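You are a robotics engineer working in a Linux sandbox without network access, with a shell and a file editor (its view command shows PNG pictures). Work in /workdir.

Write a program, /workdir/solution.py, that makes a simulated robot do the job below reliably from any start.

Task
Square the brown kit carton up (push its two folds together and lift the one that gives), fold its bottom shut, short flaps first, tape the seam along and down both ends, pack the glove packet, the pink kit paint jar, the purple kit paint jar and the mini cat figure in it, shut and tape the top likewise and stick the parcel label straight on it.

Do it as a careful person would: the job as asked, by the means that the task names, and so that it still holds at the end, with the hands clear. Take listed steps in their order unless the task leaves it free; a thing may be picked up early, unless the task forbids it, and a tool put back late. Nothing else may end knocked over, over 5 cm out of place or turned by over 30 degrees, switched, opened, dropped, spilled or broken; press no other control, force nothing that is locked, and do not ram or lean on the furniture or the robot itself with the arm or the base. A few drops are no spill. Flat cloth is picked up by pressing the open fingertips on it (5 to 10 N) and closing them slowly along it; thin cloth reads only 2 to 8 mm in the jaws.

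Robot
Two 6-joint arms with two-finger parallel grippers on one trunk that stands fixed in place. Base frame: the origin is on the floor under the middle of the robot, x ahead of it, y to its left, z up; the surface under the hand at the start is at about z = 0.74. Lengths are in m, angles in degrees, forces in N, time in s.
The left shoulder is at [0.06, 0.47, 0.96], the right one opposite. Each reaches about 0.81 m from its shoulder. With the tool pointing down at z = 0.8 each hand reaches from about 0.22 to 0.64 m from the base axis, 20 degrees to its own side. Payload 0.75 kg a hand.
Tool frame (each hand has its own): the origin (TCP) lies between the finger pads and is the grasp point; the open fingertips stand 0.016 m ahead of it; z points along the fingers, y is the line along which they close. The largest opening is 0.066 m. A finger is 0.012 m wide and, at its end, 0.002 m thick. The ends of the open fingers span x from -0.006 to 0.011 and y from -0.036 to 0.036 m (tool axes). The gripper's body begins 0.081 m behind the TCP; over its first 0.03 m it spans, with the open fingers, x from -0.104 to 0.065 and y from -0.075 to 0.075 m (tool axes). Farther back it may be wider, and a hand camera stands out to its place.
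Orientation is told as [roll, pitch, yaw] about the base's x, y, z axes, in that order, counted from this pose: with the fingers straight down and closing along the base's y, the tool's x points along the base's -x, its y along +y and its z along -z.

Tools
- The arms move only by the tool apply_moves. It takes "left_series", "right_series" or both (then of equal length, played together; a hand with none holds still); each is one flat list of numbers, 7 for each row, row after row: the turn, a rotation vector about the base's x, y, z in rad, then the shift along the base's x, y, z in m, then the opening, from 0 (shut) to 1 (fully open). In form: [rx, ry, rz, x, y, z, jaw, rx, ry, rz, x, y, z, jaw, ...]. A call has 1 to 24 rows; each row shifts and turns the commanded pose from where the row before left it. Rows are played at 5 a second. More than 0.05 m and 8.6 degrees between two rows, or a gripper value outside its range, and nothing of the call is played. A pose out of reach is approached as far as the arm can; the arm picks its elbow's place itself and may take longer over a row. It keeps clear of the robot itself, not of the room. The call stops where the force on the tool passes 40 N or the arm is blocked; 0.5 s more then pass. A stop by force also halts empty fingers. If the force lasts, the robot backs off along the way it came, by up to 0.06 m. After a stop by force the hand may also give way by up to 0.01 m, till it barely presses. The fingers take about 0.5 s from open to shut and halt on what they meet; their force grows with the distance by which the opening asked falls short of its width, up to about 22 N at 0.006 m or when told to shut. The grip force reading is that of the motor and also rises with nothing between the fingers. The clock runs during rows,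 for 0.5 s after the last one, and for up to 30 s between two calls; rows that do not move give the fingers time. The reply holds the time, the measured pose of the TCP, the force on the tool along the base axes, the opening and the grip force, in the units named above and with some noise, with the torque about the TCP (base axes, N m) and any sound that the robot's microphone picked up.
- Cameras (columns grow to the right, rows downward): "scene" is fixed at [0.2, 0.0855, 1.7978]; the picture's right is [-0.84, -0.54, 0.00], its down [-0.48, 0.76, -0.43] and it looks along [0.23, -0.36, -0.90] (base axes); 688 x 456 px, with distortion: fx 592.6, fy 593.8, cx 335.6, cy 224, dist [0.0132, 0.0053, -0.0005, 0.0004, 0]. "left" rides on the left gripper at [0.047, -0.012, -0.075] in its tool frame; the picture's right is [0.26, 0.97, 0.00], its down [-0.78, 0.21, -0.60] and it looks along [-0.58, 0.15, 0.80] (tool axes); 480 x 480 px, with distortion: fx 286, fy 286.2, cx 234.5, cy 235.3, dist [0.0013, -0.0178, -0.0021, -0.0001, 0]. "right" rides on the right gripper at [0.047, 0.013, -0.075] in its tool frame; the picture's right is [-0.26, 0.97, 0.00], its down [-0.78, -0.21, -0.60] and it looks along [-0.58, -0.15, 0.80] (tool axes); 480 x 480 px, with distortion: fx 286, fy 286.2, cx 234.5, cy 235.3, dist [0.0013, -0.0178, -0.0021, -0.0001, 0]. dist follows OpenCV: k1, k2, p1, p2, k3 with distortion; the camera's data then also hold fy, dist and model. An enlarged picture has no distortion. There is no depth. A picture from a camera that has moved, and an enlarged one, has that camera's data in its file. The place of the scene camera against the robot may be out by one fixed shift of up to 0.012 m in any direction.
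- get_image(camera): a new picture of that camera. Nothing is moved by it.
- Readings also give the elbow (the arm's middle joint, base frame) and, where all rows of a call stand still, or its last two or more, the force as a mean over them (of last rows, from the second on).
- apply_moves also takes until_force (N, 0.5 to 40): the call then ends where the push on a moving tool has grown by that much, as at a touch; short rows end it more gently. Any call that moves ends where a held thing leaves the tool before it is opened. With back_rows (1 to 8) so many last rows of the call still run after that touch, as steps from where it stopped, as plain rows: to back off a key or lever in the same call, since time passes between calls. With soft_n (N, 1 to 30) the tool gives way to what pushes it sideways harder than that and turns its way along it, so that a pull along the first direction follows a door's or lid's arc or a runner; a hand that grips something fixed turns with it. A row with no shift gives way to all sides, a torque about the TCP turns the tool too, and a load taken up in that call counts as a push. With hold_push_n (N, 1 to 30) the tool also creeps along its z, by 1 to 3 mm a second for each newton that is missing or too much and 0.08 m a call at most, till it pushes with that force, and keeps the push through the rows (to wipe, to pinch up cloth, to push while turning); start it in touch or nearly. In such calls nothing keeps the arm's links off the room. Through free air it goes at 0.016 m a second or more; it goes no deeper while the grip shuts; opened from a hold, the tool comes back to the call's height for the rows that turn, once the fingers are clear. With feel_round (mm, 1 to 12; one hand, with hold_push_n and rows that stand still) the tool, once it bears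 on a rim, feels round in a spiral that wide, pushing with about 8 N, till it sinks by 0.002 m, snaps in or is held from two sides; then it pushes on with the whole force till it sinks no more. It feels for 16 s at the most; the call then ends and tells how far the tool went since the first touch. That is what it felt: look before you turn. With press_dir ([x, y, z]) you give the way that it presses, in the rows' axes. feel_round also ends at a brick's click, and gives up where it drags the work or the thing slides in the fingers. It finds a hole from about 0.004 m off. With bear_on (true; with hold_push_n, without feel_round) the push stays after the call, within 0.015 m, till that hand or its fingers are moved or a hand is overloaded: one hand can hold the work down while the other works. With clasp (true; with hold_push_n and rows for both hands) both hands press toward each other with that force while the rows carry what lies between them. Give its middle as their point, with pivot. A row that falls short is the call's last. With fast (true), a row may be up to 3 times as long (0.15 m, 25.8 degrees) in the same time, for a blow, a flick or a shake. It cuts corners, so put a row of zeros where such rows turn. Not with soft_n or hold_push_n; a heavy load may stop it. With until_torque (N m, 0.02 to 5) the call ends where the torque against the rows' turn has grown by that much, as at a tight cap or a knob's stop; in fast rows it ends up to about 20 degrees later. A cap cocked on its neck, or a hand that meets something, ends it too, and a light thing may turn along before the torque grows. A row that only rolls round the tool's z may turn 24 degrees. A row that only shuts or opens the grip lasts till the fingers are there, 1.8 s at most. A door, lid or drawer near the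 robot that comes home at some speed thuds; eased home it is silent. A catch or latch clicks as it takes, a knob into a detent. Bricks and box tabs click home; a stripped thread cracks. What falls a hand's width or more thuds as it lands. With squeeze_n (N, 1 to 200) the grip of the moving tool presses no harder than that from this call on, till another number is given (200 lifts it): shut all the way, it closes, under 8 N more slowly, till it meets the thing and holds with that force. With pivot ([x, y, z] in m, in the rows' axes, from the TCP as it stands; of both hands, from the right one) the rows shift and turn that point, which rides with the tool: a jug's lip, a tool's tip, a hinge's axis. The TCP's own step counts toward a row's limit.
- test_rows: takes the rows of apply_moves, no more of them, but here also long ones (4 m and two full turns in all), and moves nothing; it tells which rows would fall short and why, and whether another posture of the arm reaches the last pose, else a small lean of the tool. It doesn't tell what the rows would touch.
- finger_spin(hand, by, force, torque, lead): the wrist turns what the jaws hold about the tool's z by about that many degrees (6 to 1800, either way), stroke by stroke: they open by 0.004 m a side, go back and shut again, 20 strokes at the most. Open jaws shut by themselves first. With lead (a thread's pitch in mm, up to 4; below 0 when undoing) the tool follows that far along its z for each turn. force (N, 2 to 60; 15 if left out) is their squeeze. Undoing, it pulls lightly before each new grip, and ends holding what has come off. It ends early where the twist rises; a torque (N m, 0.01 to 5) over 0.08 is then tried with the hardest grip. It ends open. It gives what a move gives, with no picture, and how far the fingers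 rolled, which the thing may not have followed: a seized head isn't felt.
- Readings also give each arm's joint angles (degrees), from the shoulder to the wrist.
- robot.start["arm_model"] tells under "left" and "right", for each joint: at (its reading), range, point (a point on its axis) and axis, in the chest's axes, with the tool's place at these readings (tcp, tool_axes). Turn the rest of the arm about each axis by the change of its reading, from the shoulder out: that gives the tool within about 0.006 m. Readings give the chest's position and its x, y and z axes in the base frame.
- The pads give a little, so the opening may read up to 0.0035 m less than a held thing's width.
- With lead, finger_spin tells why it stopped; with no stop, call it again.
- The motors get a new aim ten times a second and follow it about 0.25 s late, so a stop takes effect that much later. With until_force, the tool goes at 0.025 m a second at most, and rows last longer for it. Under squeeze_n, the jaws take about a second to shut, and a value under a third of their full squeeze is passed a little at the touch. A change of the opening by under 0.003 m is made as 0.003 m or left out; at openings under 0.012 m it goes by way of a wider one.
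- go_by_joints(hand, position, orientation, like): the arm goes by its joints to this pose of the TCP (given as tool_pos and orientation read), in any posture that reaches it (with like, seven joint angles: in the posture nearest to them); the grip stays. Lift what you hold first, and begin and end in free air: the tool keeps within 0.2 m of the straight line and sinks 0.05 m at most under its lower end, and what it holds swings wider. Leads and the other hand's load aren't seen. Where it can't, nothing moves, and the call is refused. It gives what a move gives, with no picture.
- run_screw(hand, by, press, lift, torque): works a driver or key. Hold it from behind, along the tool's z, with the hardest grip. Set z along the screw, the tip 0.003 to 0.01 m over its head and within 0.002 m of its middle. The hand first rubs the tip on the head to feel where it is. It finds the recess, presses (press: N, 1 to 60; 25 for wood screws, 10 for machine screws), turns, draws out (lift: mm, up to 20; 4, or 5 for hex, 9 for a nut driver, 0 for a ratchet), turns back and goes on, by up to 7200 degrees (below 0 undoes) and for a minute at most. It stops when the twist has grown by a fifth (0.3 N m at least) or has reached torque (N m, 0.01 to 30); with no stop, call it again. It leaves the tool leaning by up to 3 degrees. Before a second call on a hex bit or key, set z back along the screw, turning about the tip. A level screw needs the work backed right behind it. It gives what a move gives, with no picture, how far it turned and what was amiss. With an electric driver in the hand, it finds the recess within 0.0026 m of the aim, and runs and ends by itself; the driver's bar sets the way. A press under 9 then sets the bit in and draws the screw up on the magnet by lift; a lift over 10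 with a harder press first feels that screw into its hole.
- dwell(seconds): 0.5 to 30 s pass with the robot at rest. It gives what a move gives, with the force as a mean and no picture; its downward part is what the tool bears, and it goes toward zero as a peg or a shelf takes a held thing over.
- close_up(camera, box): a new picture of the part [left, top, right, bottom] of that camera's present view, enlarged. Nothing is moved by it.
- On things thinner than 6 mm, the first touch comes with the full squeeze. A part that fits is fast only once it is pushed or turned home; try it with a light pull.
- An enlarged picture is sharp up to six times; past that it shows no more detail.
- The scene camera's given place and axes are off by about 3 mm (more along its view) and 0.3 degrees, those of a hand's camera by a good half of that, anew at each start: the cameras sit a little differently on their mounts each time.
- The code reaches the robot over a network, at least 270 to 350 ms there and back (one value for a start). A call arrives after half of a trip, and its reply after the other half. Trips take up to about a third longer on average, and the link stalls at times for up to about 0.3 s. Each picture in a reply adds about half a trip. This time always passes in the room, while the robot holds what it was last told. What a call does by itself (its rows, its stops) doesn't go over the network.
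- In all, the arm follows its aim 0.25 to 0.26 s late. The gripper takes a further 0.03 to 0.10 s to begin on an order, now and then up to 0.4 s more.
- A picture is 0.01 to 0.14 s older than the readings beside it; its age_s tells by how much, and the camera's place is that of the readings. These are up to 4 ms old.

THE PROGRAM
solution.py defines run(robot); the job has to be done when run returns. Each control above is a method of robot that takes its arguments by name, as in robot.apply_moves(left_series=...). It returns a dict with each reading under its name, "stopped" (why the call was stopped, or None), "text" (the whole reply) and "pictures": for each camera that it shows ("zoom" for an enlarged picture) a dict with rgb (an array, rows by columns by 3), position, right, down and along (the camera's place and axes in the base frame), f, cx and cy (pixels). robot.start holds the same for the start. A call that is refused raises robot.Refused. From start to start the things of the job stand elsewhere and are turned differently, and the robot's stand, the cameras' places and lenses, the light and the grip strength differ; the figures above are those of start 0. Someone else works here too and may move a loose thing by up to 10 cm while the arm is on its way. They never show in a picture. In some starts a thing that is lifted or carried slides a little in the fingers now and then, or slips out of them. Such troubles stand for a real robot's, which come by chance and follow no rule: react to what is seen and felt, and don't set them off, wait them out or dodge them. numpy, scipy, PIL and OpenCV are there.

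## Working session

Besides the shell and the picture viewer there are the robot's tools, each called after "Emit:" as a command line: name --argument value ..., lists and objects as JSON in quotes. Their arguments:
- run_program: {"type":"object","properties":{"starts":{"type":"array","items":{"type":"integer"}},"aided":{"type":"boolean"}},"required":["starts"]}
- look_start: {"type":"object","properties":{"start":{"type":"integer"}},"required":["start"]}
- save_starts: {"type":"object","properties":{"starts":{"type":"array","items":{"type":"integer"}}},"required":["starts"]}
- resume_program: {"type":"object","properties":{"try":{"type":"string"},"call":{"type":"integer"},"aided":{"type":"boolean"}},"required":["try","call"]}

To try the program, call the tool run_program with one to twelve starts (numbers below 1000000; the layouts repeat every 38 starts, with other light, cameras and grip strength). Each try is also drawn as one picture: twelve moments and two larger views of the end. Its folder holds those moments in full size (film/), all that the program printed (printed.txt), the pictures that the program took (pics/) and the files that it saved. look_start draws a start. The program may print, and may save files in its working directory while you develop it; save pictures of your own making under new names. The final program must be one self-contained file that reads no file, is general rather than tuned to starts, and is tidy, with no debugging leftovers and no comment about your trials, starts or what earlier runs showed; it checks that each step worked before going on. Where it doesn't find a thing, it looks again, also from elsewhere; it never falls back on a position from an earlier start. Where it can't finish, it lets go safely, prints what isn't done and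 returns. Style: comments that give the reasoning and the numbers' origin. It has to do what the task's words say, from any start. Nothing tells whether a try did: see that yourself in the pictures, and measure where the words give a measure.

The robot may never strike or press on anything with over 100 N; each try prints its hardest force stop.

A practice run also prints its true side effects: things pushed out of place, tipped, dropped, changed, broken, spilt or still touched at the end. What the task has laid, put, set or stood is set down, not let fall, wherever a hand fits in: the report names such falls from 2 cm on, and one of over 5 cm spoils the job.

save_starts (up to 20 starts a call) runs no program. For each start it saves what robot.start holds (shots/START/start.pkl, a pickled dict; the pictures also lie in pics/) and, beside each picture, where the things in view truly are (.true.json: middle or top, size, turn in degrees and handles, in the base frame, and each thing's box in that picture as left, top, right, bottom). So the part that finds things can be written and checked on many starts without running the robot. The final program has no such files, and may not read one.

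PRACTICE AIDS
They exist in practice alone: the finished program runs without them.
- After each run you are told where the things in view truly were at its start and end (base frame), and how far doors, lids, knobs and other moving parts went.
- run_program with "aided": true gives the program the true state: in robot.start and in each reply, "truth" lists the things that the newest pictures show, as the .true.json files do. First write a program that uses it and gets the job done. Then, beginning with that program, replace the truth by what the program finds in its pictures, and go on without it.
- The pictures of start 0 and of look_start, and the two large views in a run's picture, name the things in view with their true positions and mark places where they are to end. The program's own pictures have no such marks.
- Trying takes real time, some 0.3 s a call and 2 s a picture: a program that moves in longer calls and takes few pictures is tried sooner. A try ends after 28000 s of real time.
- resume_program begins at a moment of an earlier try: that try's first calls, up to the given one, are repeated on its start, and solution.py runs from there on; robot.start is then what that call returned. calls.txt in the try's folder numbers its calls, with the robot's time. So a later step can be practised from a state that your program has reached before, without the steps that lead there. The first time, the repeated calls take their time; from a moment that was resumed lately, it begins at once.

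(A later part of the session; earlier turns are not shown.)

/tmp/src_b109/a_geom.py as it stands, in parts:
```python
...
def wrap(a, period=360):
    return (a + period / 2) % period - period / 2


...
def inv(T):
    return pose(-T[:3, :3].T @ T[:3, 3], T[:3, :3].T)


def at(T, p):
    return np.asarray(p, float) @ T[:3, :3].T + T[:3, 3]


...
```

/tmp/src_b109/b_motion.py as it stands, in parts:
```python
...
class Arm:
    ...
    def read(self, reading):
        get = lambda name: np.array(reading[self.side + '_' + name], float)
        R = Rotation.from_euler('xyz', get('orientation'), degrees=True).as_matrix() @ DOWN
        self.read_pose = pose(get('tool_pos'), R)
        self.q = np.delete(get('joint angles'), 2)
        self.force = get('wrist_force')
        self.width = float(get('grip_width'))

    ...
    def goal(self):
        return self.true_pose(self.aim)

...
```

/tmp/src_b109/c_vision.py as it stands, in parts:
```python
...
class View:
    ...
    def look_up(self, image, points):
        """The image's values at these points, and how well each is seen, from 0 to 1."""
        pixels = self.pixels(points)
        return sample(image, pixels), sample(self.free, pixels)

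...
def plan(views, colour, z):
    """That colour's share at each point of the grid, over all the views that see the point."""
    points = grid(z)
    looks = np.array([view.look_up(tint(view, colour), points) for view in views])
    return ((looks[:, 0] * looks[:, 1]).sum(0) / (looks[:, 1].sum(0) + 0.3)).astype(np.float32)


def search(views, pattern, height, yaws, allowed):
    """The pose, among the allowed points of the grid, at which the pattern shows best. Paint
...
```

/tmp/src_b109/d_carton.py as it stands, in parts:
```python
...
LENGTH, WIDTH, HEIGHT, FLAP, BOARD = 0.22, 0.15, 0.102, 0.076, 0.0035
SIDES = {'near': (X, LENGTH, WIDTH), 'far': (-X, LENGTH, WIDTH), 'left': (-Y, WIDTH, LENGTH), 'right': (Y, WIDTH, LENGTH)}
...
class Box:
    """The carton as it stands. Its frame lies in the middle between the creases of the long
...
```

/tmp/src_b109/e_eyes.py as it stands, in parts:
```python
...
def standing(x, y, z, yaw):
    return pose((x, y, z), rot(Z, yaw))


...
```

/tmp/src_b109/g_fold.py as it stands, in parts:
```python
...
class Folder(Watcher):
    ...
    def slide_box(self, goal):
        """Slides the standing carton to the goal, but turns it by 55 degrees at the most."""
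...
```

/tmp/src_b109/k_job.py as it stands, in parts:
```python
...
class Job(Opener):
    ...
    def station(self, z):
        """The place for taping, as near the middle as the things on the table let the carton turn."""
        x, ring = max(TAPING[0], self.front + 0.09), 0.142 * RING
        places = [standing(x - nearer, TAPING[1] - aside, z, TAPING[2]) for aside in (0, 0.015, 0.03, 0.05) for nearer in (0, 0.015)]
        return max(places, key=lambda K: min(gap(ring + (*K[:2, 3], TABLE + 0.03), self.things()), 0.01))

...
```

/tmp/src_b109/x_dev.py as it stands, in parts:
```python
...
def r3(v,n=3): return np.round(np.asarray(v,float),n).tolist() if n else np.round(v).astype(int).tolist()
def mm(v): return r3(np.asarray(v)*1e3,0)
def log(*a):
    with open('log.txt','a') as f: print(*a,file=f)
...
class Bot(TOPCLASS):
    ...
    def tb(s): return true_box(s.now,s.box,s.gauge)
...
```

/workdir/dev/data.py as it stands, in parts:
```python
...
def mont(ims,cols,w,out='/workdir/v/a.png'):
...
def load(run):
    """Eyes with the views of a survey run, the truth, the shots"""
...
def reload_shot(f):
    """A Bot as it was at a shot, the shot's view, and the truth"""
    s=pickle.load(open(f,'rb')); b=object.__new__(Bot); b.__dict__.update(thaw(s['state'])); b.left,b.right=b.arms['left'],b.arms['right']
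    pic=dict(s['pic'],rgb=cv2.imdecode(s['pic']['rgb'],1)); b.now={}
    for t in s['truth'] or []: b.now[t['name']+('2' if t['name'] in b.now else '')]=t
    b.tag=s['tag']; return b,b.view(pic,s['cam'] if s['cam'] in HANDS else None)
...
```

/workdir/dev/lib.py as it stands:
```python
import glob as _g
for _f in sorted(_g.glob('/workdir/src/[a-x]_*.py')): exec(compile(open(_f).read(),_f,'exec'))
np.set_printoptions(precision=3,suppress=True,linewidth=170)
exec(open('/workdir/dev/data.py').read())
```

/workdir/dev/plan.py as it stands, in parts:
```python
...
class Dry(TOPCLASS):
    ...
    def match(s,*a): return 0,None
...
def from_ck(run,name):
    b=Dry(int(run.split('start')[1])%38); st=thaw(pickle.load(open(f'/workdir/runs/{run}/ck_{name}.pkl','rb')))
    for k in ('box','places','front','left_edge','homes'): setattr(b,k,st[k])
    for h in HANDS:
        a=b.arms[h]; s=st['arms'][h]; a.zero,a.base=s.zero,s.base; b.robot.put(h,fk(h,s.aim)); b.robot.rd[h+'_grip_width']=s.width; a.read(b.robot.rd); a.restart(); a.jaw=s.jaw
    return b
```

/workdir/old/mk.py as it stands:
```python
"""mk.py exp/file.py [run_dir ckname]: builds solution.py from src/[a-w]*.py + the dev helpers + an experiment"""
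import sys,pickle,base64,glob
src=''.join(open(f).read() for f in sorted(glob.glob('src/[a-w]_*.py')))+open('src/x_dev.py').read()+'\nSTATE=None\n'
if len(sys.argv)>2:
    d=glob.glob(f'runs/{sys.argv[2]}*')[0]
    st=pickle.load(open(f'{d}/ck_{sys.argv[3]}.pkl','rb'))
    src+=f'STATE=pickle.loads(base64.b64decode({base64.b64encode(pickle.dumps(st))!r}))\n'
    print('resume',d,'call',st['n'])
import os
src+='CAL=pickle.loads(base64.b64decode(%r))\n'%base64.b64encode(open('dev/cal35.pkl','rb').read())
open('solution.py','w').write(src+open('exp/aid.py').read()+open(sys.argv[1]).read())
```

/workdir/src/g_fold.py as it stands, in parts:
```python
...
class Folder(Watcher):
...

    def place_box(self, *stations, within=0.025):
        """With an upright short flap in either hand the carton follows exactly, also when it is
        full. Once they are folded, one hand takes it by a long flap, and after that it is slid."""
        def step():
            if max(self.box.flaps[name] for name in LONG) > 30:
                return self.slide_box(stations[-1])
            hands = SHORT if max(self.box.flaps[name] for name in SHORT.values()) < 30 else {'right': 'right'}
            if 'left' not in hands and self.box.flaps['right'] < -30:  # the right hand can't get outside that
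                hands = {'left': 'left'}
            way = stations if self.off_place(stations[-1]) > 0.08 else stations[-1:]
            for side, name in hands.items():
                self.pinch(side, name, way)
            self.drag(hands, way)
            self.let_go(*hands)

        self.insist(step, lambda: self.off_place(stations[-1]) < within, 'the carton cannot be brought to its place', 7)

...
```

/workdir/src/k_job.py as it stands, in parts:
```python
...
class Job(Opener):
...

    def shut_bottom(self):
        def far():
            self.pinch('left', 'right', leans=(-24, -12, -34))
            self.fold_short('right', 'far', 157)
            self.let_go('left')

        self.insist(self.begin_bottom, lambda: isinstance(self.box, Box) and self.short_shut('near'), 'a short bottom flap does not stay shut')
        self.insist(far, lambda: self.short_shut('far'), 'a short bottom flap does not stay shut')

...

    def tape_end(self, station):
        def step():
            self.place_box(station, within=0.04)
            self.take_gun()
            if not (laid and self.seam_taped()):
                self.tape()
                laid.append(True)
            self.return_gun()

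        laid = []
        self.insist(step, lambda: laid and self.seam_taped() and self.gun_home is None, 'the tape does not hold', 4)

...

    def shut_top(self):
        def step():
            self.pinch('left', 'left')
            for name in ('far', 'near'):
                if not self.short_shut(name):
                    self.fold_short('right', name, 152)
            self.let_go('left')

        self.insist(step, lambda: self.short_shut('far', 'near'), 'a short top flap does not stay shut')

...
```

```bash
cd /workdir; cat > /tmp/q2.py <<'EOF'
exec(open('/workdir/dev/plan.py').read())
import re
def leans(T):
    d=T[:3,:3].T@(-Z); return f'{np.degrees(np.arctan2(d[0],d[2])):4.0f}x{np.degrees(np.arctan2(d[1],d[2])):4.0f}y'
for run in ('109_start15','109_start7','109_start5','109_start13','109_start16'):
    L=[l for l in open(f'/workdir/runs/{run}/log.txt') if re.match(r'\d+ (place_box|tape_end|swivel) \[',l) and 'l90' in l]
    for a,c in zip(L,L[1:]):
        if 'place_box' not in c: continue
        n=int(a.split()[0]); top=n>900 and run in('109_start15','109_start7')
        if run=='109_start15' and 1054<n<1210: continue
        b=from_ck(run,'shut_top' if top else 'shut_bottom')
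        x,y,h=map(float,re.search(r'\[(-?\d+),(-?\d+)\] h(\S+)',a).groups()); h=h+180*('tape_end' in a and h>100)
        b.box=Box(standing(x/1e3,y/1e3,b.box.frame[2,3],h)); b.box.flaps=dict.fromkeys(SIDES,90)
        got={}; lower=b.lower
        def lo(sides,*a):
            for s in sides: got[s]=leans(b.arms[s].goal)+str(mm(at(inv(b.box.frame),b.arms[s].goal[:3,3]))[:2]).replace(' ','')
        b.lower=lo; b.slide_box(b.station(b.box.frame[2,3]))
        print(run[9:],'full' if top else 'empt',f'{wrap(h):4.0f}',got['left'],got['right'],(re.findall('moved.*',c) or [''])[0])
EOF
python3 /tmp/q2.py
```

```text
15 empt  -53   -1x  18y[-98,65]   -0x   0y[98,-59] 
15 empt   -8  -13x -13y[-4,68]    0x   0y[3,-62] moved[4,8],-21
15 empt   15  -11x  14y[3,68]    8x  -6y[0,-64] moved[5,5],-31
15 empt   20   -5x  17y[54,67]   -0x   0y[-48,-65] moved[26,8],-18
15 empt   54   -4x  18y[101,62]   -0x   0y[-94,-63] 
15 empt   90   -7x  17y[103,28]   -0x   0y[-97,-33] 
15 full  -52   -1x  18y[-98,65]    0x   0y[98,-59] 
15 full   -8   -5x  17y[1,68]   16x  -9y[-1,-64] moved[5,6],-41
15 full   -4   -6x  17y[2,68]   17x  -8y[-2,-64] moved[8,6],-39
15 full   -0   -7x  17y[2,68]    6x  -8y[0,-65] moved[8,5],-41
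15 full   16   -4x  18y[54,67]   -0x   0y[-49,-65] moved[3,4],-4
15 full   66   -7x  17y[101,62]   -0x   0y[-93,-63] 
15 full   96   -8x  16y[103,28]   -0x   0y[-97,-33] 
7 empt  -54    0x  18y[-98,65]   -0x   0y[98,-59] 
7 empt   -8  -14x  12y[-50,69]   10x   1y[50,-62] 
7 empt   37  -10x -15y[51,69]   -0x   0y[-49,-65] 
7 empt   83   -5x  17y[103,29]    9x  -4y[-98,-30] 
7 full  -50   -1x  18y[-98,65]   -0x   0y[98,-58] 
7 full   -5   -6x  17y[1,68]   17x  -8y[-2,-64] moved[14,8],-19
7 full   20   -5x  17y[54,67]   -0x   0y[-49,-65] 
7 full   72   -3x  18y[103,29]   -0x   0y[-97,-33] 
5 empt  -54   -0x  18y[-98,65]    0x  -0y[98,-58] 
5 empt  -10  -12x -13y[-53,68]   10x   0y[50,-62] moved[3,5],-15
5 empt   20   -6x  17y[54,67]    0x   0y[-49,-65] moved[35,13],-25
5 empt   48   -2x  18y[100,63]   -0x   0y[-94,-63] 
5 empt   88   -7x  17y[103,28]   -0x   0y[-97,-33] 
13 empt  -60    5x -17y[-98,-64]    9x  -5y[96,61] 
13 empt -105  -11x -15y[-51,-69]   13x -13y[53,64] moved[-5,-2],4
13 empt -145  -12x -14y[53,-68]    9x  -5y[-50,63] 
13 empt  171   -0x  18y[98,-65]    8x  -6y[-97,61] 
16 empt  -55   -0x  18y[-98,65]    0x  -0y[98,-59] 
16 empt -102  -10x -15y[-51,-69]   13x -13y[53,63] 
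16 empt -144  -12x -14y[53,-68]    9x  -5y[-50,63] 
16 empt  171   -0x  18y[98,-65]    8x  -6y[-97,61] 
```

```bash
cd /workdir; cat > /tmp/q3.py <<'EOF'
exec(open('/workdir/dev/lib.py').read())
ims=[]
for f in ('109_start2/shot_0367','109_start2/shot_0588','109_start0/shot_0437','109_start0/shot_0486'):
    d=pickle.load(open(f'/workdir/runs/{f}.pkl','rb')); ims.append(cv2.imdecode(d['pic']['rgb'],1))
mont(ims,2,420)
EOF
python3 /tmp/q3.py; awk '$1>=428 && $1<=437' runs/109_start0/moves.txt | cut -c1-150;  sed -n 431,436p runs/109_start0/calls.txt
```

```text
428 seal>tape_end>insist>tape>tape_seam>roll L[-1, -1, -1]w32.0 R[-1, -5, 9]w21.8 [348, -125, 917] h126.8 sk2.4 n95 f91 l90 r90
429 seal>tape_end>insist>tape>tape_seam>roll L[-1, -1, -1]w32.0 R[-1, -6, 9]w21.8 [348, -125, 917] h126.8 sk2.4 n95 f91 l90 r90
430 seal>tape_end>insist>tape>tape_seam>roll L[-1, -1, -1]w32.0 R[-2, -6, 9]w21.8 [348, -124, 917] h127.0 sk2.4 n95 f91 l90 r90
431 seal>tape_end>insist>tape>shift L[-1, -1, -1]w32.0 R[-6, -1, -8]w21.8 [348, -125, 917] h126.8 sk2.4 n95 f91 l90 r90
435 seal>tape_end>insist>withdraw>let_go>back_off L[-2, -1, -1]w32.0 R[2, -1, 7]w40.2 [348, -125, 917] h126.8 sk2.4 n95 f91 l90 r90
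431 745.3 s apply_moves
432 751.2 s apply_moves
433 753.3 s apply_moves
434 754.7 s apply_moves
435 756.1 s apply_moves
436 760.8 s apply_moves
```

View /workdir/v/a.png

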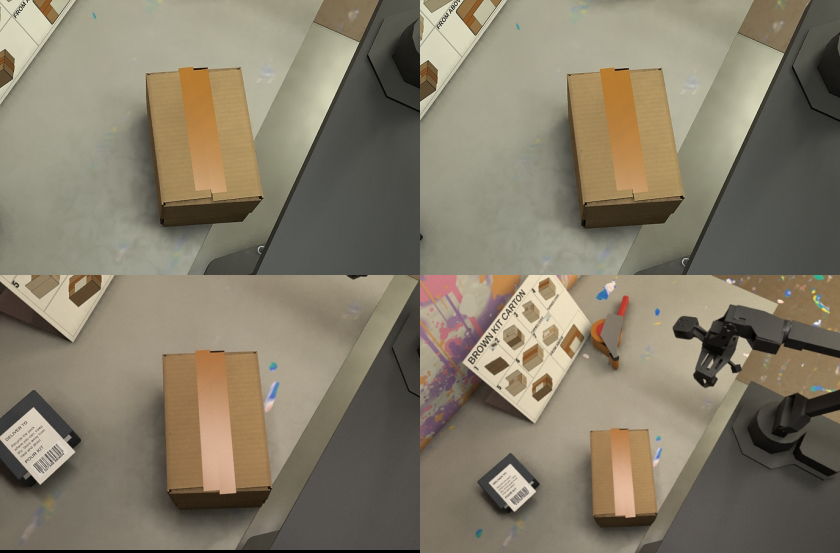

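```bash
cd /workdir; awk '$1>=359 && $1<=380' runs/109_start0/moves.txt | cut -c1-100 | sed 's/seal>tape_end>insist>//'; sed -n 362,369p runs/109_start0/calls.txt | paste - - - -; tail -3 runs/109_start0/rolls.txt; cat runs/109_start0/printed.txt | head; grep -l "held thing left" runs/*/log.txt | tr '\n' ' '; awk '$1>=760 && $1<=800' runs/109_start15/moves.txt | cut -c1-75 | sed 's/fill>//' | tail -12; ls runs/109_start0 | grep -v shot_ | tr '\n' ' '
```

```text
360 take_gun L[0, 3, 0]w0.0 R[0, 1, -1]w50.3 [349, -126, 917] h127.1 sk2.2 n95 
361 take_gun>descend L[0, 3, 0]w0.0 R[1, 2, -1]w50.3 [349, -125, 917] h127.1 sk
366 take_gun>shift L[0, 3, 0]w0.0 R[-3, -3, -2]w26.5 [349, -126, 917] h127.1 sk
367 take_gun L[-1, 3, 0]w0.0 R[0, 0, 0]w0.0 [349, -126, 917] h127.1 sk2.2 n95 f
369 take_gun L[-1, 2, 0]w0.0 R[0, -1, 1]w50.3 [349, -126, 917] h127.1 sk2.2 n95
373 take_gun L[-1, 3, 0]w0.0 R[-2, 1, 1]w50.3 [349, -125, 917] h127.1 sk2.2 n95
375 take_gun>descend L[-1, 3, 0]w0.0 R[2, 0, 0]w50.3 [349, -125, 917] h127.1 sk
378 take_gun>shift L[-1, 3, 0]w0.0 R[1, 1, -4]w21.8 [349, -125, 917] h127.1 sk2
362 655.2 s apply_moves	363 656.2 s apply_moves	364 657.6 s apply_moves	365 659.4 s apply_moves
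366 660.9 s apply_moves	367 662.2 s apply_moves	368 664.2 s apply_moves	369 665.2 s apply_moves
428 S 83 -13 ['rip'] [84, 11, -2] in hand [0, 0, 0] [0, -3, 2] box [1, 1, 0]
429 S 92 -12  [93, 11, -2] in hand [0, 0, 0] [0, -3, 1] box [1, 1, 0]
430 S 100 -12 ['rip'] [100, 11, -2] in hand [-2, 1, 0] [1, -2, 2] box [2, 1, 0]
runs/080_start0/log.txt runs/107_start1/log.txt runs/108_start0/log.txt runs/109_start0/log.txt calls.txt ck_clear_table.pkl ck_shut_bottom.pkl ck_square_up.pkl ck_survey.pkl cks.txt film film.png log.txt moves.txt pics printed.txt rolls.txt solution.py 
```

```bash
cd /workdir; grep -h "held thing left" runs/{080_start0,107_start1,108_start0}/log.txt | cut -c1-150; grep -h "carry.*False\|AGAIN" runs/10[789]_start*/log.txt | wc -l; for d in runs/10[789]_start*; do n=$(grep -E "carry.*False|AGAIN" $d/log.txt | cut -c1-48 | tr '\n' ';'); [ -n "$n" ] && echo "$(basename $d) $n"; done;  awk '$1>=715 && $1<=800' runs/109_start15/moves.txt | cut -c1-60 | sed 's/fill>//; s/pack>carry>//; s/ R.*//' | tail -16 | paste - -
```

```text
119 apply_moves !! stopped in row 18 (right hand): the held thing left the tool; the commanded pose is now the measured one ['heard: thud'] clear_tabl
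85 !!  row 1 (left ): the held thing left the tool clear_table>carry>pick>grip
108 !!  row 16 (right ): the held thing left the tool clear_table>carry>travel
26
107_start1 42 AGAIN cat figure [485, 69, 778] [-6, 0, 1];56 carry left glov False [376, 354, 753] lean 0;89 carry left cat  False [484, 378, 778] lean 8;
107_start4 62 carry left pink False [448, 426, 765] lean 16;70 AGAIN pink jar [562, 30, 765] [0, -1];70 carry left pink False [448, 426, 765] lean 16;
107_start8 96 AGAIN cat figure [542, -43, 778] [-3, 2, -7];96 carry left cat  False [352, 234, 778] lean 44;
108_start0 174 AGAIN pink jar [376, 5, 765] [-2, -4];174 carry right pink False [304, 40, 765] lean 2;
108_start1 104 AGAIN cat figure [485, 69, 778] [-6, 0, 1];
108_start11 72 AGAIN cat figure [278, -2, 778] [2, 0, -5];72 carry left cat  False [448, 378, 778] lean 0;
108_start13 46 carry left glov False [388, 450, 753] lean 0;63 AGAIN glove packet [496, 69, 753] [0, -1, 0];63 carry left glov False [388, 450, 753] lean 0;95 AGAIN pink jar [591, 22, 765] [0, -1];95 carry left pink False [496, 450, 765] lean 44;
109_start0 482 AGAIN tape gun [683, -542, 769] ?;
109_start1 42 AGAIN cat figure [485, 69, 778] [-6, 0, 1];
109_start15 797 AGAIN purple jar [381, -27, 765] [10, -3];797 carry left purp False [373, -37, 768] lean 1;
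109_start5 81 carry left purp False [556, 426, 765] lean 44;
109_start9 67 carry left pink False [412, 426, 765] lean 0;85 AGAIN pink jar [391, 95, 765] [3, -1];85 carry left pink False [436, 426, 765] lean 0;
720 descend L[-1, -4, 15]w46.6	722 release>shift L[-2, -1, 2]w57.6
724 release>shift L[-3, -2, 4]w65.8	
```

```bash
cd /workdir; cat > /tmp/q4.py <<'EOF'
exec(open('/workdir/dev/lib.py').read())
import glob,re
for run in sorted(glob.glob('/workdir/runs/109_start*')):
    L=[l for l in open(run+'/log.txt') if re.match(r'\d+ (tape_end|seal) \[',l)]
    for l in L[:2]+L[-1:]:
        n=int(l.split()[0]); b,v=reload_shot(f'{run}/shot_{n:04d}.pkl'); T=b.tb()
        def band(*ys):
            points = [[(x, sign * y, BOARD) for x in np.linspace(-0.1, 0.08, 90)] for y in ys for sign in (1, -1)]
            c, seen = v.look_up(v.colours, at(T.frame, np.array(points)))
            return c.reshape(4, 9, 10,3).mean((0, 2))
        d=band(0.013,0.017)-band(0.032,0.036)
        if T.flaps['left']>40: print(run[-7:],n,int(T.flaps['left']),'L',r3(d[::2,0]*100,0),'a',r3(d[::2,1]*100,0),'b',r3(d[::2,2]*100,0))
EOF
python3 /tmp/q4.py | sed 's/, / /g'
```

```text
_start0 354 52 L [-24 -35 -96 -88 -34] a [-1 -1 -4 -4 -1] b [-2 -1 3 7 -1]
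_start0 437 90 L [-2 14 29 41 43] a [13 6 0 -4 -4] b [-10 4 16 21 22]
_start0 485 90 L [-2 14 29 40 43] a [13 6 0 -4 -4] b [-10 4 16 21 22]
start13 282 53 L [-30 -36 -56 -31 -36] a [1 0 -9 -9 0] b [-1 0 13 15 0]
start13 365 53 L [-24 -32 -46 -31 -33] a [0 0 -13 -9 -1] b [0 1 21 14 1]
start13 572 90 L [13 27 41 45 36] a [7 1 -5 -7 -3] b [2 16 23 24 21]
start15 356 51 L [-20 -34 -144 -72 -36] a [-1 -1 3 -8 -1] b [1 2 0 12 2]
start15 430 90 L [6 21 35 45 45] a [9 3 -2 -5 -5] b [-4 9 19 23 23]
start15 1339 90 L [10 23 36 42 40] a [7 1 -3 -5 -4] b [1 12 20 23 22]
start16 285 53 L [-27 -36 -100 -35 -32] a [-1 -1 -2 -9 -2] b [0 1 7 13 1]
start16 353 90 L [-8 4 20 36 44] a [15 10 3 -3 -5] b [-19 -4 8 18 22]
start16 482 90 L [-6 6 22 37 44] a [15 9 2 -3 -5] b [-18 -3 10 19 22]
_start2 294 53 L [-17 -31 -95 -108 -31] a [0 0 -2 -2 -1] b [2 3 7 8 2]
_start2 367 90 L [-22 -17 -9 1 12] a [20 18 15 11 7] b [-41 -32 -21 -9 3]
_start2 588 90 L [-24 -19 -13 -3 6] a [21 19 17 13 9] b [-45 -36 -26 -15 -3]
_start5 282 52 L [-31 -39 -113 -49 -37] a [0 0 -2 -10 -1] b [-2 -1 -1 13 0]
_start5 352 90 L [-12 0 15 31 41] a [17 12 5 -1 -4] b [-24 -9 5 16 21]
_start5 503 90 L [-9 2 19 33 42] a [16 11 4 -2 -5] b [-22 -7 7 18 22]
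_start7 379 52 L [-19 -32 -99 -68 -31] a [-1 -2 -4 -7 -2] b [3 3 5 13 2]
_start7 455 90 L [3 17 31 43 46] a [10 4 -1 -5 -6] b [-6 6 16 21 23]
_start7 1094 90 L [2 15 28 37 42] a [10 4 0 -3 -5] b [-6 6 15 21 22]
```

```bash
cd /workdir && wc -l src/* && cat dev/ed.py && cat dev/mk.py
```

```text
   278 src/a_geom.py
   268 src/b_motion.py
   279 src/c_vision.py
    88 src/d_carton.py
   270 src/e_eyes.py
   120 src/f_sight.py
   217 src/g_fold.py
   137 src/h_pack.py
   197 src/i_tape.py
   176 src/j_open.py
   179 src/k_job.py
   172 src/x_dev.py
  2381 total
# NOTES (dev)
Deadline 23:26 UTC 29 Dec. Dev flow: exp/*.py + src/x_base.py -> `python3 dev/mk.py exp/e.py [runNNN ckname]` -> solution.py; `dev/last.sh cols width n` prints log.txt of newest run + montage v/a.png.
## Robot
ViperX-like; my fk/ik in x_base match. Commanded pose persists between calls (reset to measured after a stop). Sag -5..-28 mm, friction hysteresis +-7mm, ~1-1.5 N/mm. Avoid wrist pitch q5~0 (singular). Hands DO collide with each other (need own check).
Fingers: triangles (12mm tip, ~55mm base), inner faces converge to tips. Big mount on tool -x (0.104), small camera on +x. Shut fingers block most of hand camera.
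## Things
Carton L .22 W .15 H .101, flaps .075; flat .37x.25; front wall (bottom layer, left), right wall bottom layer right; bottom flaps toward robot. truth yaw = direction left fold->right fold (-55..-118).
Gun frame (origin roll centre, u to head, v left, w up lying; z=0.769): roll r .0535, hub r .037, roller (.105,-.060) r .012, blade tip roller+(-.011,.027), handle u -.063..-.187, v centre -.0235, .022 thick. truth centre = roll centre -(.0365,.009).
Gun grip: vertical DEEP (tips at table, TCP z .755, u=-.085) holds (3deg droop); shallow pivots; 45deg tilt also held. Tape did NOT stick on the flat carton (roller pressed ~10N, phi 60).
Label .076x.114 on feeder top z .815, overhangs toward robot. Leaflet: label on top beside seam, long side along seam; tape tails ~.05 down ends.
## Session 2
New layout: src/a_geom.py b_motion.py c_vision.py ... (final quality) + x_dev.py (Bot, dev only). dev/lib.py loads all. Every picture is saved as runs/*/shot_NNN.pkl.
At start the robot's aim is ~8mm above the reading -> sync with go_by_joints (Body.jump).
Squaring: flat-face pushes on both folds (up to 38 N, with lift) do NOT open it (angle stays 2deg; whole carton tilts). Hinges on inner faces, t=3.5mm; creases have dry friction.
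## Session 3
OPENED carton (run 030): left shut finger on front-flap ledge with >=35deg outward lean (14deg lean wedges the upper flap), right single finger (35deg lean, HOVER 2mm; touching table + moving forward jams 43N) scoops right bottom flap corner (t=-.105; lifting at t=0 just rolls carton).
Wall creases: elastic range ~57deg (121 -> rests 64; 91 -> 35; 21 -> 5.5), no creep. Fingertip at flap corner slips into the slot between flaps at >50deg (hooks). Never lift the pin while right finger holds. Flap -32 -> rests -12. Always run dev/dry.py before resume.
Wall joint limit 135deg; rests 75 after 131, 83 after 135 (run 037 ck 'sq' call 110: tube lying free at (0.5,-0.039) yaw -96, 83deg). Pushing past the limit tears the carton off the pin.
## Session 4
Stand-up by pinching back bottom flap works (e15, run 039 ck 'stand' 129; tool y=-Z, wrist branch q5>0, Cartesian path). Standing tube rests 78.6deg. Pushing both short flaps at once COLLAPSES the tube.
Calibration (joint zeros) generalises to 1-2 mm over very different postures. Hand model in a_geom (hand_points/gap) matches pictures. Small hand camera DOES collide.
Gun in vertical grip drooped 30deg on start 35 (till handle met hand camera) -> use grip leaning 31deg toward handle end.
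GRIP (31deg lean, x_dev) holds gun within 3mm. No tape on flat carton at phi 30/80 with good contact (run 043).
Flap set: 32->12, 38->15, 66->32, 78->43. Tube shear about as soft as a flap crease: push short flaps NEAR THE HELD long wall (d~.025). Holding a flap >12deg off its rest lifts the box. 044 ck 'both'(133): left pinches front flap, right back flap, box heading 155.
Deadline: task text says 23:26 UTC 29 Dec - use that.
def sub(f,a,b,n=1):
    s=open(f).read(); assert a in s,(f,a); open(f,'w').write(s.replace(a,b) if n==0 else s.replace(a,b,n))
def cut(f,a,b,new):
    s=open(f).read(); i=s.index(a); j=s.index(b,i) if b else len(s); open(f,'w').write(s[:i]+new+s[j:])
A,B,C,D,E,F,G,H,I,J,K,X_='src/a_geom.py src/b_motion.py src/c_vision.py src/d_carton.py src/e_eyes.py src/f_sight.py src/g_fold.py src/h_pack.py src/i_tape.py src/j_open.py src/k_job.py src/x_dev.py'.split()
"""mk.py exp/file.py [run_dir ckname]...: builds solution.py from src/[a-w]*.py + the dev helpers + an experiment"""
import sys,pickle,base64,glob,zlib
src=''.join(open(f).read() for f in sorted(glob.glob('src/[a-x]_*.py'))); S=[]
for run,ck in zip(sys.argv[2::2],sys.argv[3::2]):
    for d in sorted(glob.glob(f'runs/{run}')+glob.glob(f'runs/{run}_*')):
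        for f in glob.glob(f'{d}/ck_{ck}.pkl'):
            S.append(pickle.load(open(f,'rb'))); print('resume',d,'call',S[-1]['n'])
src+=f'STATES=pickle.loads(zlib.decompress(base64.b64decode({base64.b64encode(zlib.compress(pickle.dumps(S)))!r})))\n'
open('solution.py','w').write(src+open(sys.argv[1]).read())
```

```bash
cd /workdir && cat src/b_motion.py
```

```text
# ---------------------------------------------------------------- moving
# A soft joint rests short of its command by its friction and sags under the arm's weight.
# Both are added to the command beforehand. The figures, in degrees, are fits of commanded
# against read joint angles; the sag's are per metre of lever of the elbow, wrist and TCP.

FRICTION = vec(0.2, 1.03, 0.48, 0.32, 0.26, 0.27)
SAG = np.array([[0, 0, 0], [1.66, 0.88, 1.53], [0, 1.55, -0.48], [0, 0, 3.25], [0, 0, 0.9], [0, 0, 0]])
OPENING = 0.066
HOME = {'left': tool((0.28, 0.27, 1.03), -Z, rot(Z, -30) @ Y), 'right': tool((0.28, -0.42, 1.03), -Z, Y)}


class Arm:
    def __init__(self, side, reading):
        self.side = side
        self.zero = np.zeros(6)  # true minus read joint angles
        self.base = np.eye(4)  # takes the shoulder from its nominal place to its true one
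        self.bias = np.zeros(6)  # tracking error that friction and sag don't explain
        self.way = np.zeros(6)  # the way each joint last moved, -1 to 1
        self.jaw = 1.0
        self.load = np.zeros((0, 3))  # points on what the hand holds, in the tool's frame
        self.read(reading)
        self.restart()

    def read(self, reading):
        get = lambda name: np.array(reading[self.side + '_' + name], float)
        R = Rotation.from_euler('xyz', get('orientation'), degrees=True).as_matrix() @ DOWN
        self.read_pose = pose(get('tool_pos'), R)
        self.q = np.delete(get('joint angles'), 2)
        self.force = get('wrist_force')
        self.width = float(get('grip_width'))

    def restart(self):
        """After a stop the robot's own aim lies where the tool is."""
        self.sent, self.aim = self.read_pose, self.q

    def true_pose(self, q):
        return self.base @ fk(self.side, q + self.zero)

    @property
    def tcp(self):
        return self.true_pose(self.q)

    @property
    def goal(self):
        return self.true_pose(self.aim)

    @property
    def lag(self):
        """How far the tool is held off its goal."""
        return self.tcp[:3, 3] - self.goal[:3, 3]

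    @property
    def stiffness(self):
        """In N/m, for a push from below; the shoulder gives most, at about 150 N m/rad."""
        return 150 / norm((self.goal[:3, 3] - SHOULDER[self.side])[:2]) ** 2

    def joints_for(self, T, give=1e-6):
        q = ik(self.side, inv(self.base) @ T, give)
        return None if q is None else q - self.zero

    def sag(self, q):
        T, elbow, wrist, axes = links(self.side, q)
        pivots = np.array([SHOULDER[self.side]] * 2 + [elbow] + [wrist] * 3)
        levers = [-np.cross(axes, p - pivots)[:, 2] for p in (elbow, wrist, T[:3, 3])]
        return (SAG * np.transpose(levers)).sum(1)

    def command(self, q):
        """The pose to ask for so that the joints go on from their last aim to q."""
        self.way = np.clip(self.way + (q - self.aim) / 0.15, -1, 1)
        self.aim = q
        return fk(self.side, q + FRICTION * self.way - self.sag(q) - self.bias)


class Body:
    def __init__(self, robot):
        self.robot = robot
        self.heard = []
        self.arms = {side: Arm(side, robot.start) for side in HANDS}
        self.left, self.right = self.arms['left'], self.arms['right']

    def call(self, name, **arguments):
        reply = getattr(self.robot, name)(**arguments)
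        self.heard += re.findall('rip|snap|thud', ' '.join(re.findall('heard:.*', reply['text'])))
        if 'left_tool_pos' in reply:
            for arm in self.arms.values():
                arm.read(reply)
        return reply

    def play(self, tracks, jaws=None, rest=0, **options):
        """Plays lists of joint angles, one row each, and tells whether they ran to their end."""
        for side, jaw in (jaws or {}).items():
            self.arms[side].jaw = float(np.clip(jaw / OPENING, 0, 1))
        arms = [self.arms[side] for side in HANDS if side in tracks or side in (jaws or {})]
        count = max([len(track) for track in tracks.values()] + [1])
        rows = []
        for i in range(count):
            poses = [arm.command(tracks[arm.side][i]) if arm.side in tracks else arm.sent for arm in arms]
            steps = [np.r_[turn_between(arm.sent, T), T[:3, 3] - arm.sent[:3, 3]] for arm, T in zip(arms, poses)]
            parts = int(max(max(norm(s[:3]) / 0.148, norm(s[3:]) / 0.049) for s in steps)) + 1
            rows += [[s / parts for s in steps]] * parts
            for arm, T in zip(arms, poses):
                arm.sent = T
        rows += [[np.zeros(6)] * len(arms)] * rest
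        for first in range(0, len(rows), 24):
            series = {arm.side + '_series': [float(a) for row in rows[first:first + 24] for a in (*row[k], arm.jaw)]
                      for k, arm in enumerate(arms)}
            reply = self.call('apply_moves', **series, **options)
            if reply['stopped'] or 'out of reach' in reply['text']:
                for arm in arms:
                    arm.restart()
                    if not reply['stopped']:  # the rows ended early, but the aim still bears the arm
                        arm.sent = arm.command(arm.q)
                return False
        return True

    def move(self, paths, speed=0.15, turn=35, **options):
        """Moves the tools in step along straight lines through the poses of their paths."""
        paths = {side: [path] if isinstance(path, np.ndarray) else path for side, path in paths.items()}
        last = {side: self.arms[side].goal for side in paths}
        tracks = {side: [self.arms[side].aim] for side in paths}
        for poses in zip(*paths.values()):
            ends = dict(zip(paths, poses))
            seconds = max(max(norm(T[:3, 3] - last[side][:3, 3]) / speed,
                              np.degrees(norm(turn_between(last[side], T))) / turn) for side, T in ends.items())
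            count = max(1, int(np.ceil(5 * seconds - 0.01)))
            for side, T in ends.items():
                for i in range(count):
                    q = self.arms[side].joints_for(between(last[side], T, (i + 1) / count), 0.01)
                    if q is None or np.abs(q - tracks[side][-1]).max() > 60:
                        raise Trouble(f'the {side} hand cannot reach {np.round(T[:3, 3], 2)}')
                    tracks[side].append(q)
            last = ends
        return self.play({side: track[1:] for side, track in tracks.items()}, **options)

    def swing(self, side, stations, **options):
        """Moves by straight lines in joint space."""
        track = [self.arms[side].aim]
        self.arms[side].bias = np.zeros(6)  # it holds for one posture only
        for q in stations:
            way = [fk(side, p) for p in np.linspace(track[-1], q, 9)]
            length = max(norm(B[:3, 3] - A[:3, 3]) / 0.042 for A, B in zip(way, way[1:]))
            turn = max(norm(turn_between(A, B)) / 0.135 for A, B in zip(way, way[1:]))
            count = int(max(8 * length, 8 * turn, np.abs(q - track[-1]).max() / 10)) + 1
            track += list(np.linspace(track[-1], q, count + 1)[1:])
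        return self.play({side: track[1:]}, **options)

    def room(self, side, boxes, width=None, beside=None):
        arm = self.arms[side]
        return Room(arm, self.arms[OTHER[side]], boxes, arm.width if width is None else width, beside)

    def travel(self, side, T, boxes, width=None):
        """Takes a hand through free air to T, round these boxes, and sets its opening on the way."""
        arm = self.arms[side]
        goal = arm.joints_for(T, 0.005)
        if goal is None:
            raise Trouble(f'the {side} hand cannot reach {np.round(T[:3, 3], 2)}')
        stations = self.room(side, boxes, max(arm.width, width or 0)).route(arm.aim, goal)
        return self.swing(side, stations, jaws=None if width is None else {side: width})

    def rate(self, side, paths, boxes, width=0.0, beside=None, enough=0.03):
        """The room and reach left by the best of these paths, each a list of poses, and its index.
        The arm must also be able to aim 35 mm below the last pose, as it does to press."""
        arm, room = self.arms[side], self.room(side, boxes, width, beside)
        ranked = []
        for index, path in enumerate(paths):
            track = [arm.joints_for(T) for T in path + [shifted(path[-1], -0.035 * Z)]]
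            if all(q is not None for q in track) and np.abs(np.diff(track, axis=0)).max() < 90:
                del track[-1]
                reach = min(slack(side, q + arm.zero) for q in track)
                # Among paths with equal room, those that are easily reached come first.
                bonus = 0.1 * min(reach, 0.06) - 2e-5 * np.abs(track[0] - arm.aim).sum()
                ranked.append((min(reach, enough), bonus, index, track))
        best, choice = -1, (-1, None)
        for score, bonus, index, track in sorted(ranked, key=lambda r: -r[0] - r[1]):
            for q in track[::-1]:
                if score + bonus > best:
                    score = min(score, room.clearance(q))
            if score + bonus > best:
                best, choice = score + bonus, (score, index)
        return choice

    def best(self, side, make, options, boxes, width=0.0, beside=None, steps=()):
        """The option for which make gives the path with the most room. Where that is under 15 mm,
        the option's numbers are then varied by these steps for as long as it helps."""
        room, way = -1, None
        for _ in range(8):
            options = list(options)
            more, index = self.rate(side, [make(*option) for option in options], boxes, width, beside)
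            if more < room + 0.0003:
                break
            room, way = more, options[index]
            options = [np.add(way, change) for change in product(*[{-step, 0, step} for step in steps]) if steps and room < 0.015]
        if room < 0:
            raise Trouble(f'the {side} hand has no room')
        return way

    def prefer(self, side, make, groups, *setting):
        """The best option from the first of these groups that leaves 8 mm, or else the most room."""
        groups = [list(group) for group in groups]
        group = max(groups, key=lambda group: self.rate(side, [make(*option) for option in group], *setting, enough=0.008)[0])
        return self.best(side, make, group, *setting)

    def jump(self, side, q):
        """Goes by the robot's own planner, if that agrees; it also makes the aim known exactly."""
        arm = self.arms[side]
        before = arm.aim
        T = arm.command(q)
        angles = Rotation.from_matrix(T[:3, :3] @ DOWN).as_euler('xyz', degrees=True)
        try:
            self.call('go_by_joints', hand=side, position=T[:3, 3].tolist(), orientation=angles.tolist(),
                      like=np.insert(q, 2, 0).tolist())
        except self.robot.Refused:
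            arm.aim = before
            return False
        arm.sent = T
        return True

    def settle(self, *sides, within=0.002, tries=3):
        """Takes out what is left of the tracking error. The tools have to be free of contact."""
        for _ in range(tries):
            arms = [self.arms[side] for side in sides]
            arms = [arm for arm in arms if norm(arm.lag) > within or norm(turn_between(arm.tcp, arm.goal)) > 0.02]
            if not arms:
                return
            for arm in arms:
                error = arm.q - arm.aim
                off = np.abs(error) > 0.12
                arm.bias = np.clip(arm.bias + off * error * np.where(error * arm.way < 0, 1, 0.7), -4, 4)
                arm.way = np.where(off, -np.sign(error), arm.way)
            self.play({arm.side: [arm.aim] for arm in arms})

    def trace(self, paths, most=None, speed=0.05):
        """Follows paths under a light load: each step adds what the tool fell short by in the
        one before, up to about 10 N, so that the force stays small where something is in the way."""
        extra = {side: np.zeros(3) for side in paths}
        for poses in zip(*paths.values()):
            if not self.move({side: shifted(T, extra[side]) for side, T in zip(paths, poses)}, speed=speed):
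                return False
            for side, T in zip(paths, poses):
                extra[side] = extra[side] + 0.8 * (T[:3, 3] - self.arms[side].tcp[:3, 3])
                extra[side] *= min(1, (most or np.clip(10 / self.arms[side].stiffness, 0.012, 0.025)) / max(norm(extra[side]), 1e-9))
        return True

    def grip(self, side, width, **options):
        return self.play({}, jaws={side: width}, **options)

    def shift(self, side, by, **options):
        return self.move({side: shifted(self.arms[side].goal, by)}, **options)

    def back_off(self, *sides, by=0.04):
        """Goes up and back, which needs less reach than straight up."""
        goals = {side: self.arms[side].goal for side in sides}
        self.move({side: shifted(T, by * unit(Z - T[:3, 2])) for side, T in goals.items()}, speed=0.1)

    def lower(self, sides, force=3.5, most=0.045):
        """Goes down in small steps until each hand bears with about that force. Gives the least
        height that was reached; after a stop the robot may have backed off from there."""
        arms = [self.arms[side] for side in sides]
        wanted = {arm: arm.lag[2] + max(force / arm.stiffness, 0.002) for arm in arms}
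        floor, least = {arm: arm.goal[2, 3] - most for arm in arms}, arms[0].tcp[2, 3]
        while arms:
            steps = {arm: np.clip(wanted[arm] - arm.lag[2] + 0.0005, 0.002, 0.012) for arm in arms}
            free = self.move({arm.side: shifted(arm.goal, -steps[arm] * Z) for arm in arms}, speed=0.04)
            least = min(least, arms[0].tcp[2, 3])
            arms = [arm for arm in arms if free and arm.lag[2] < wanted[arm] and arm.goal[2, 3] > floor[arm]]
        return least
```

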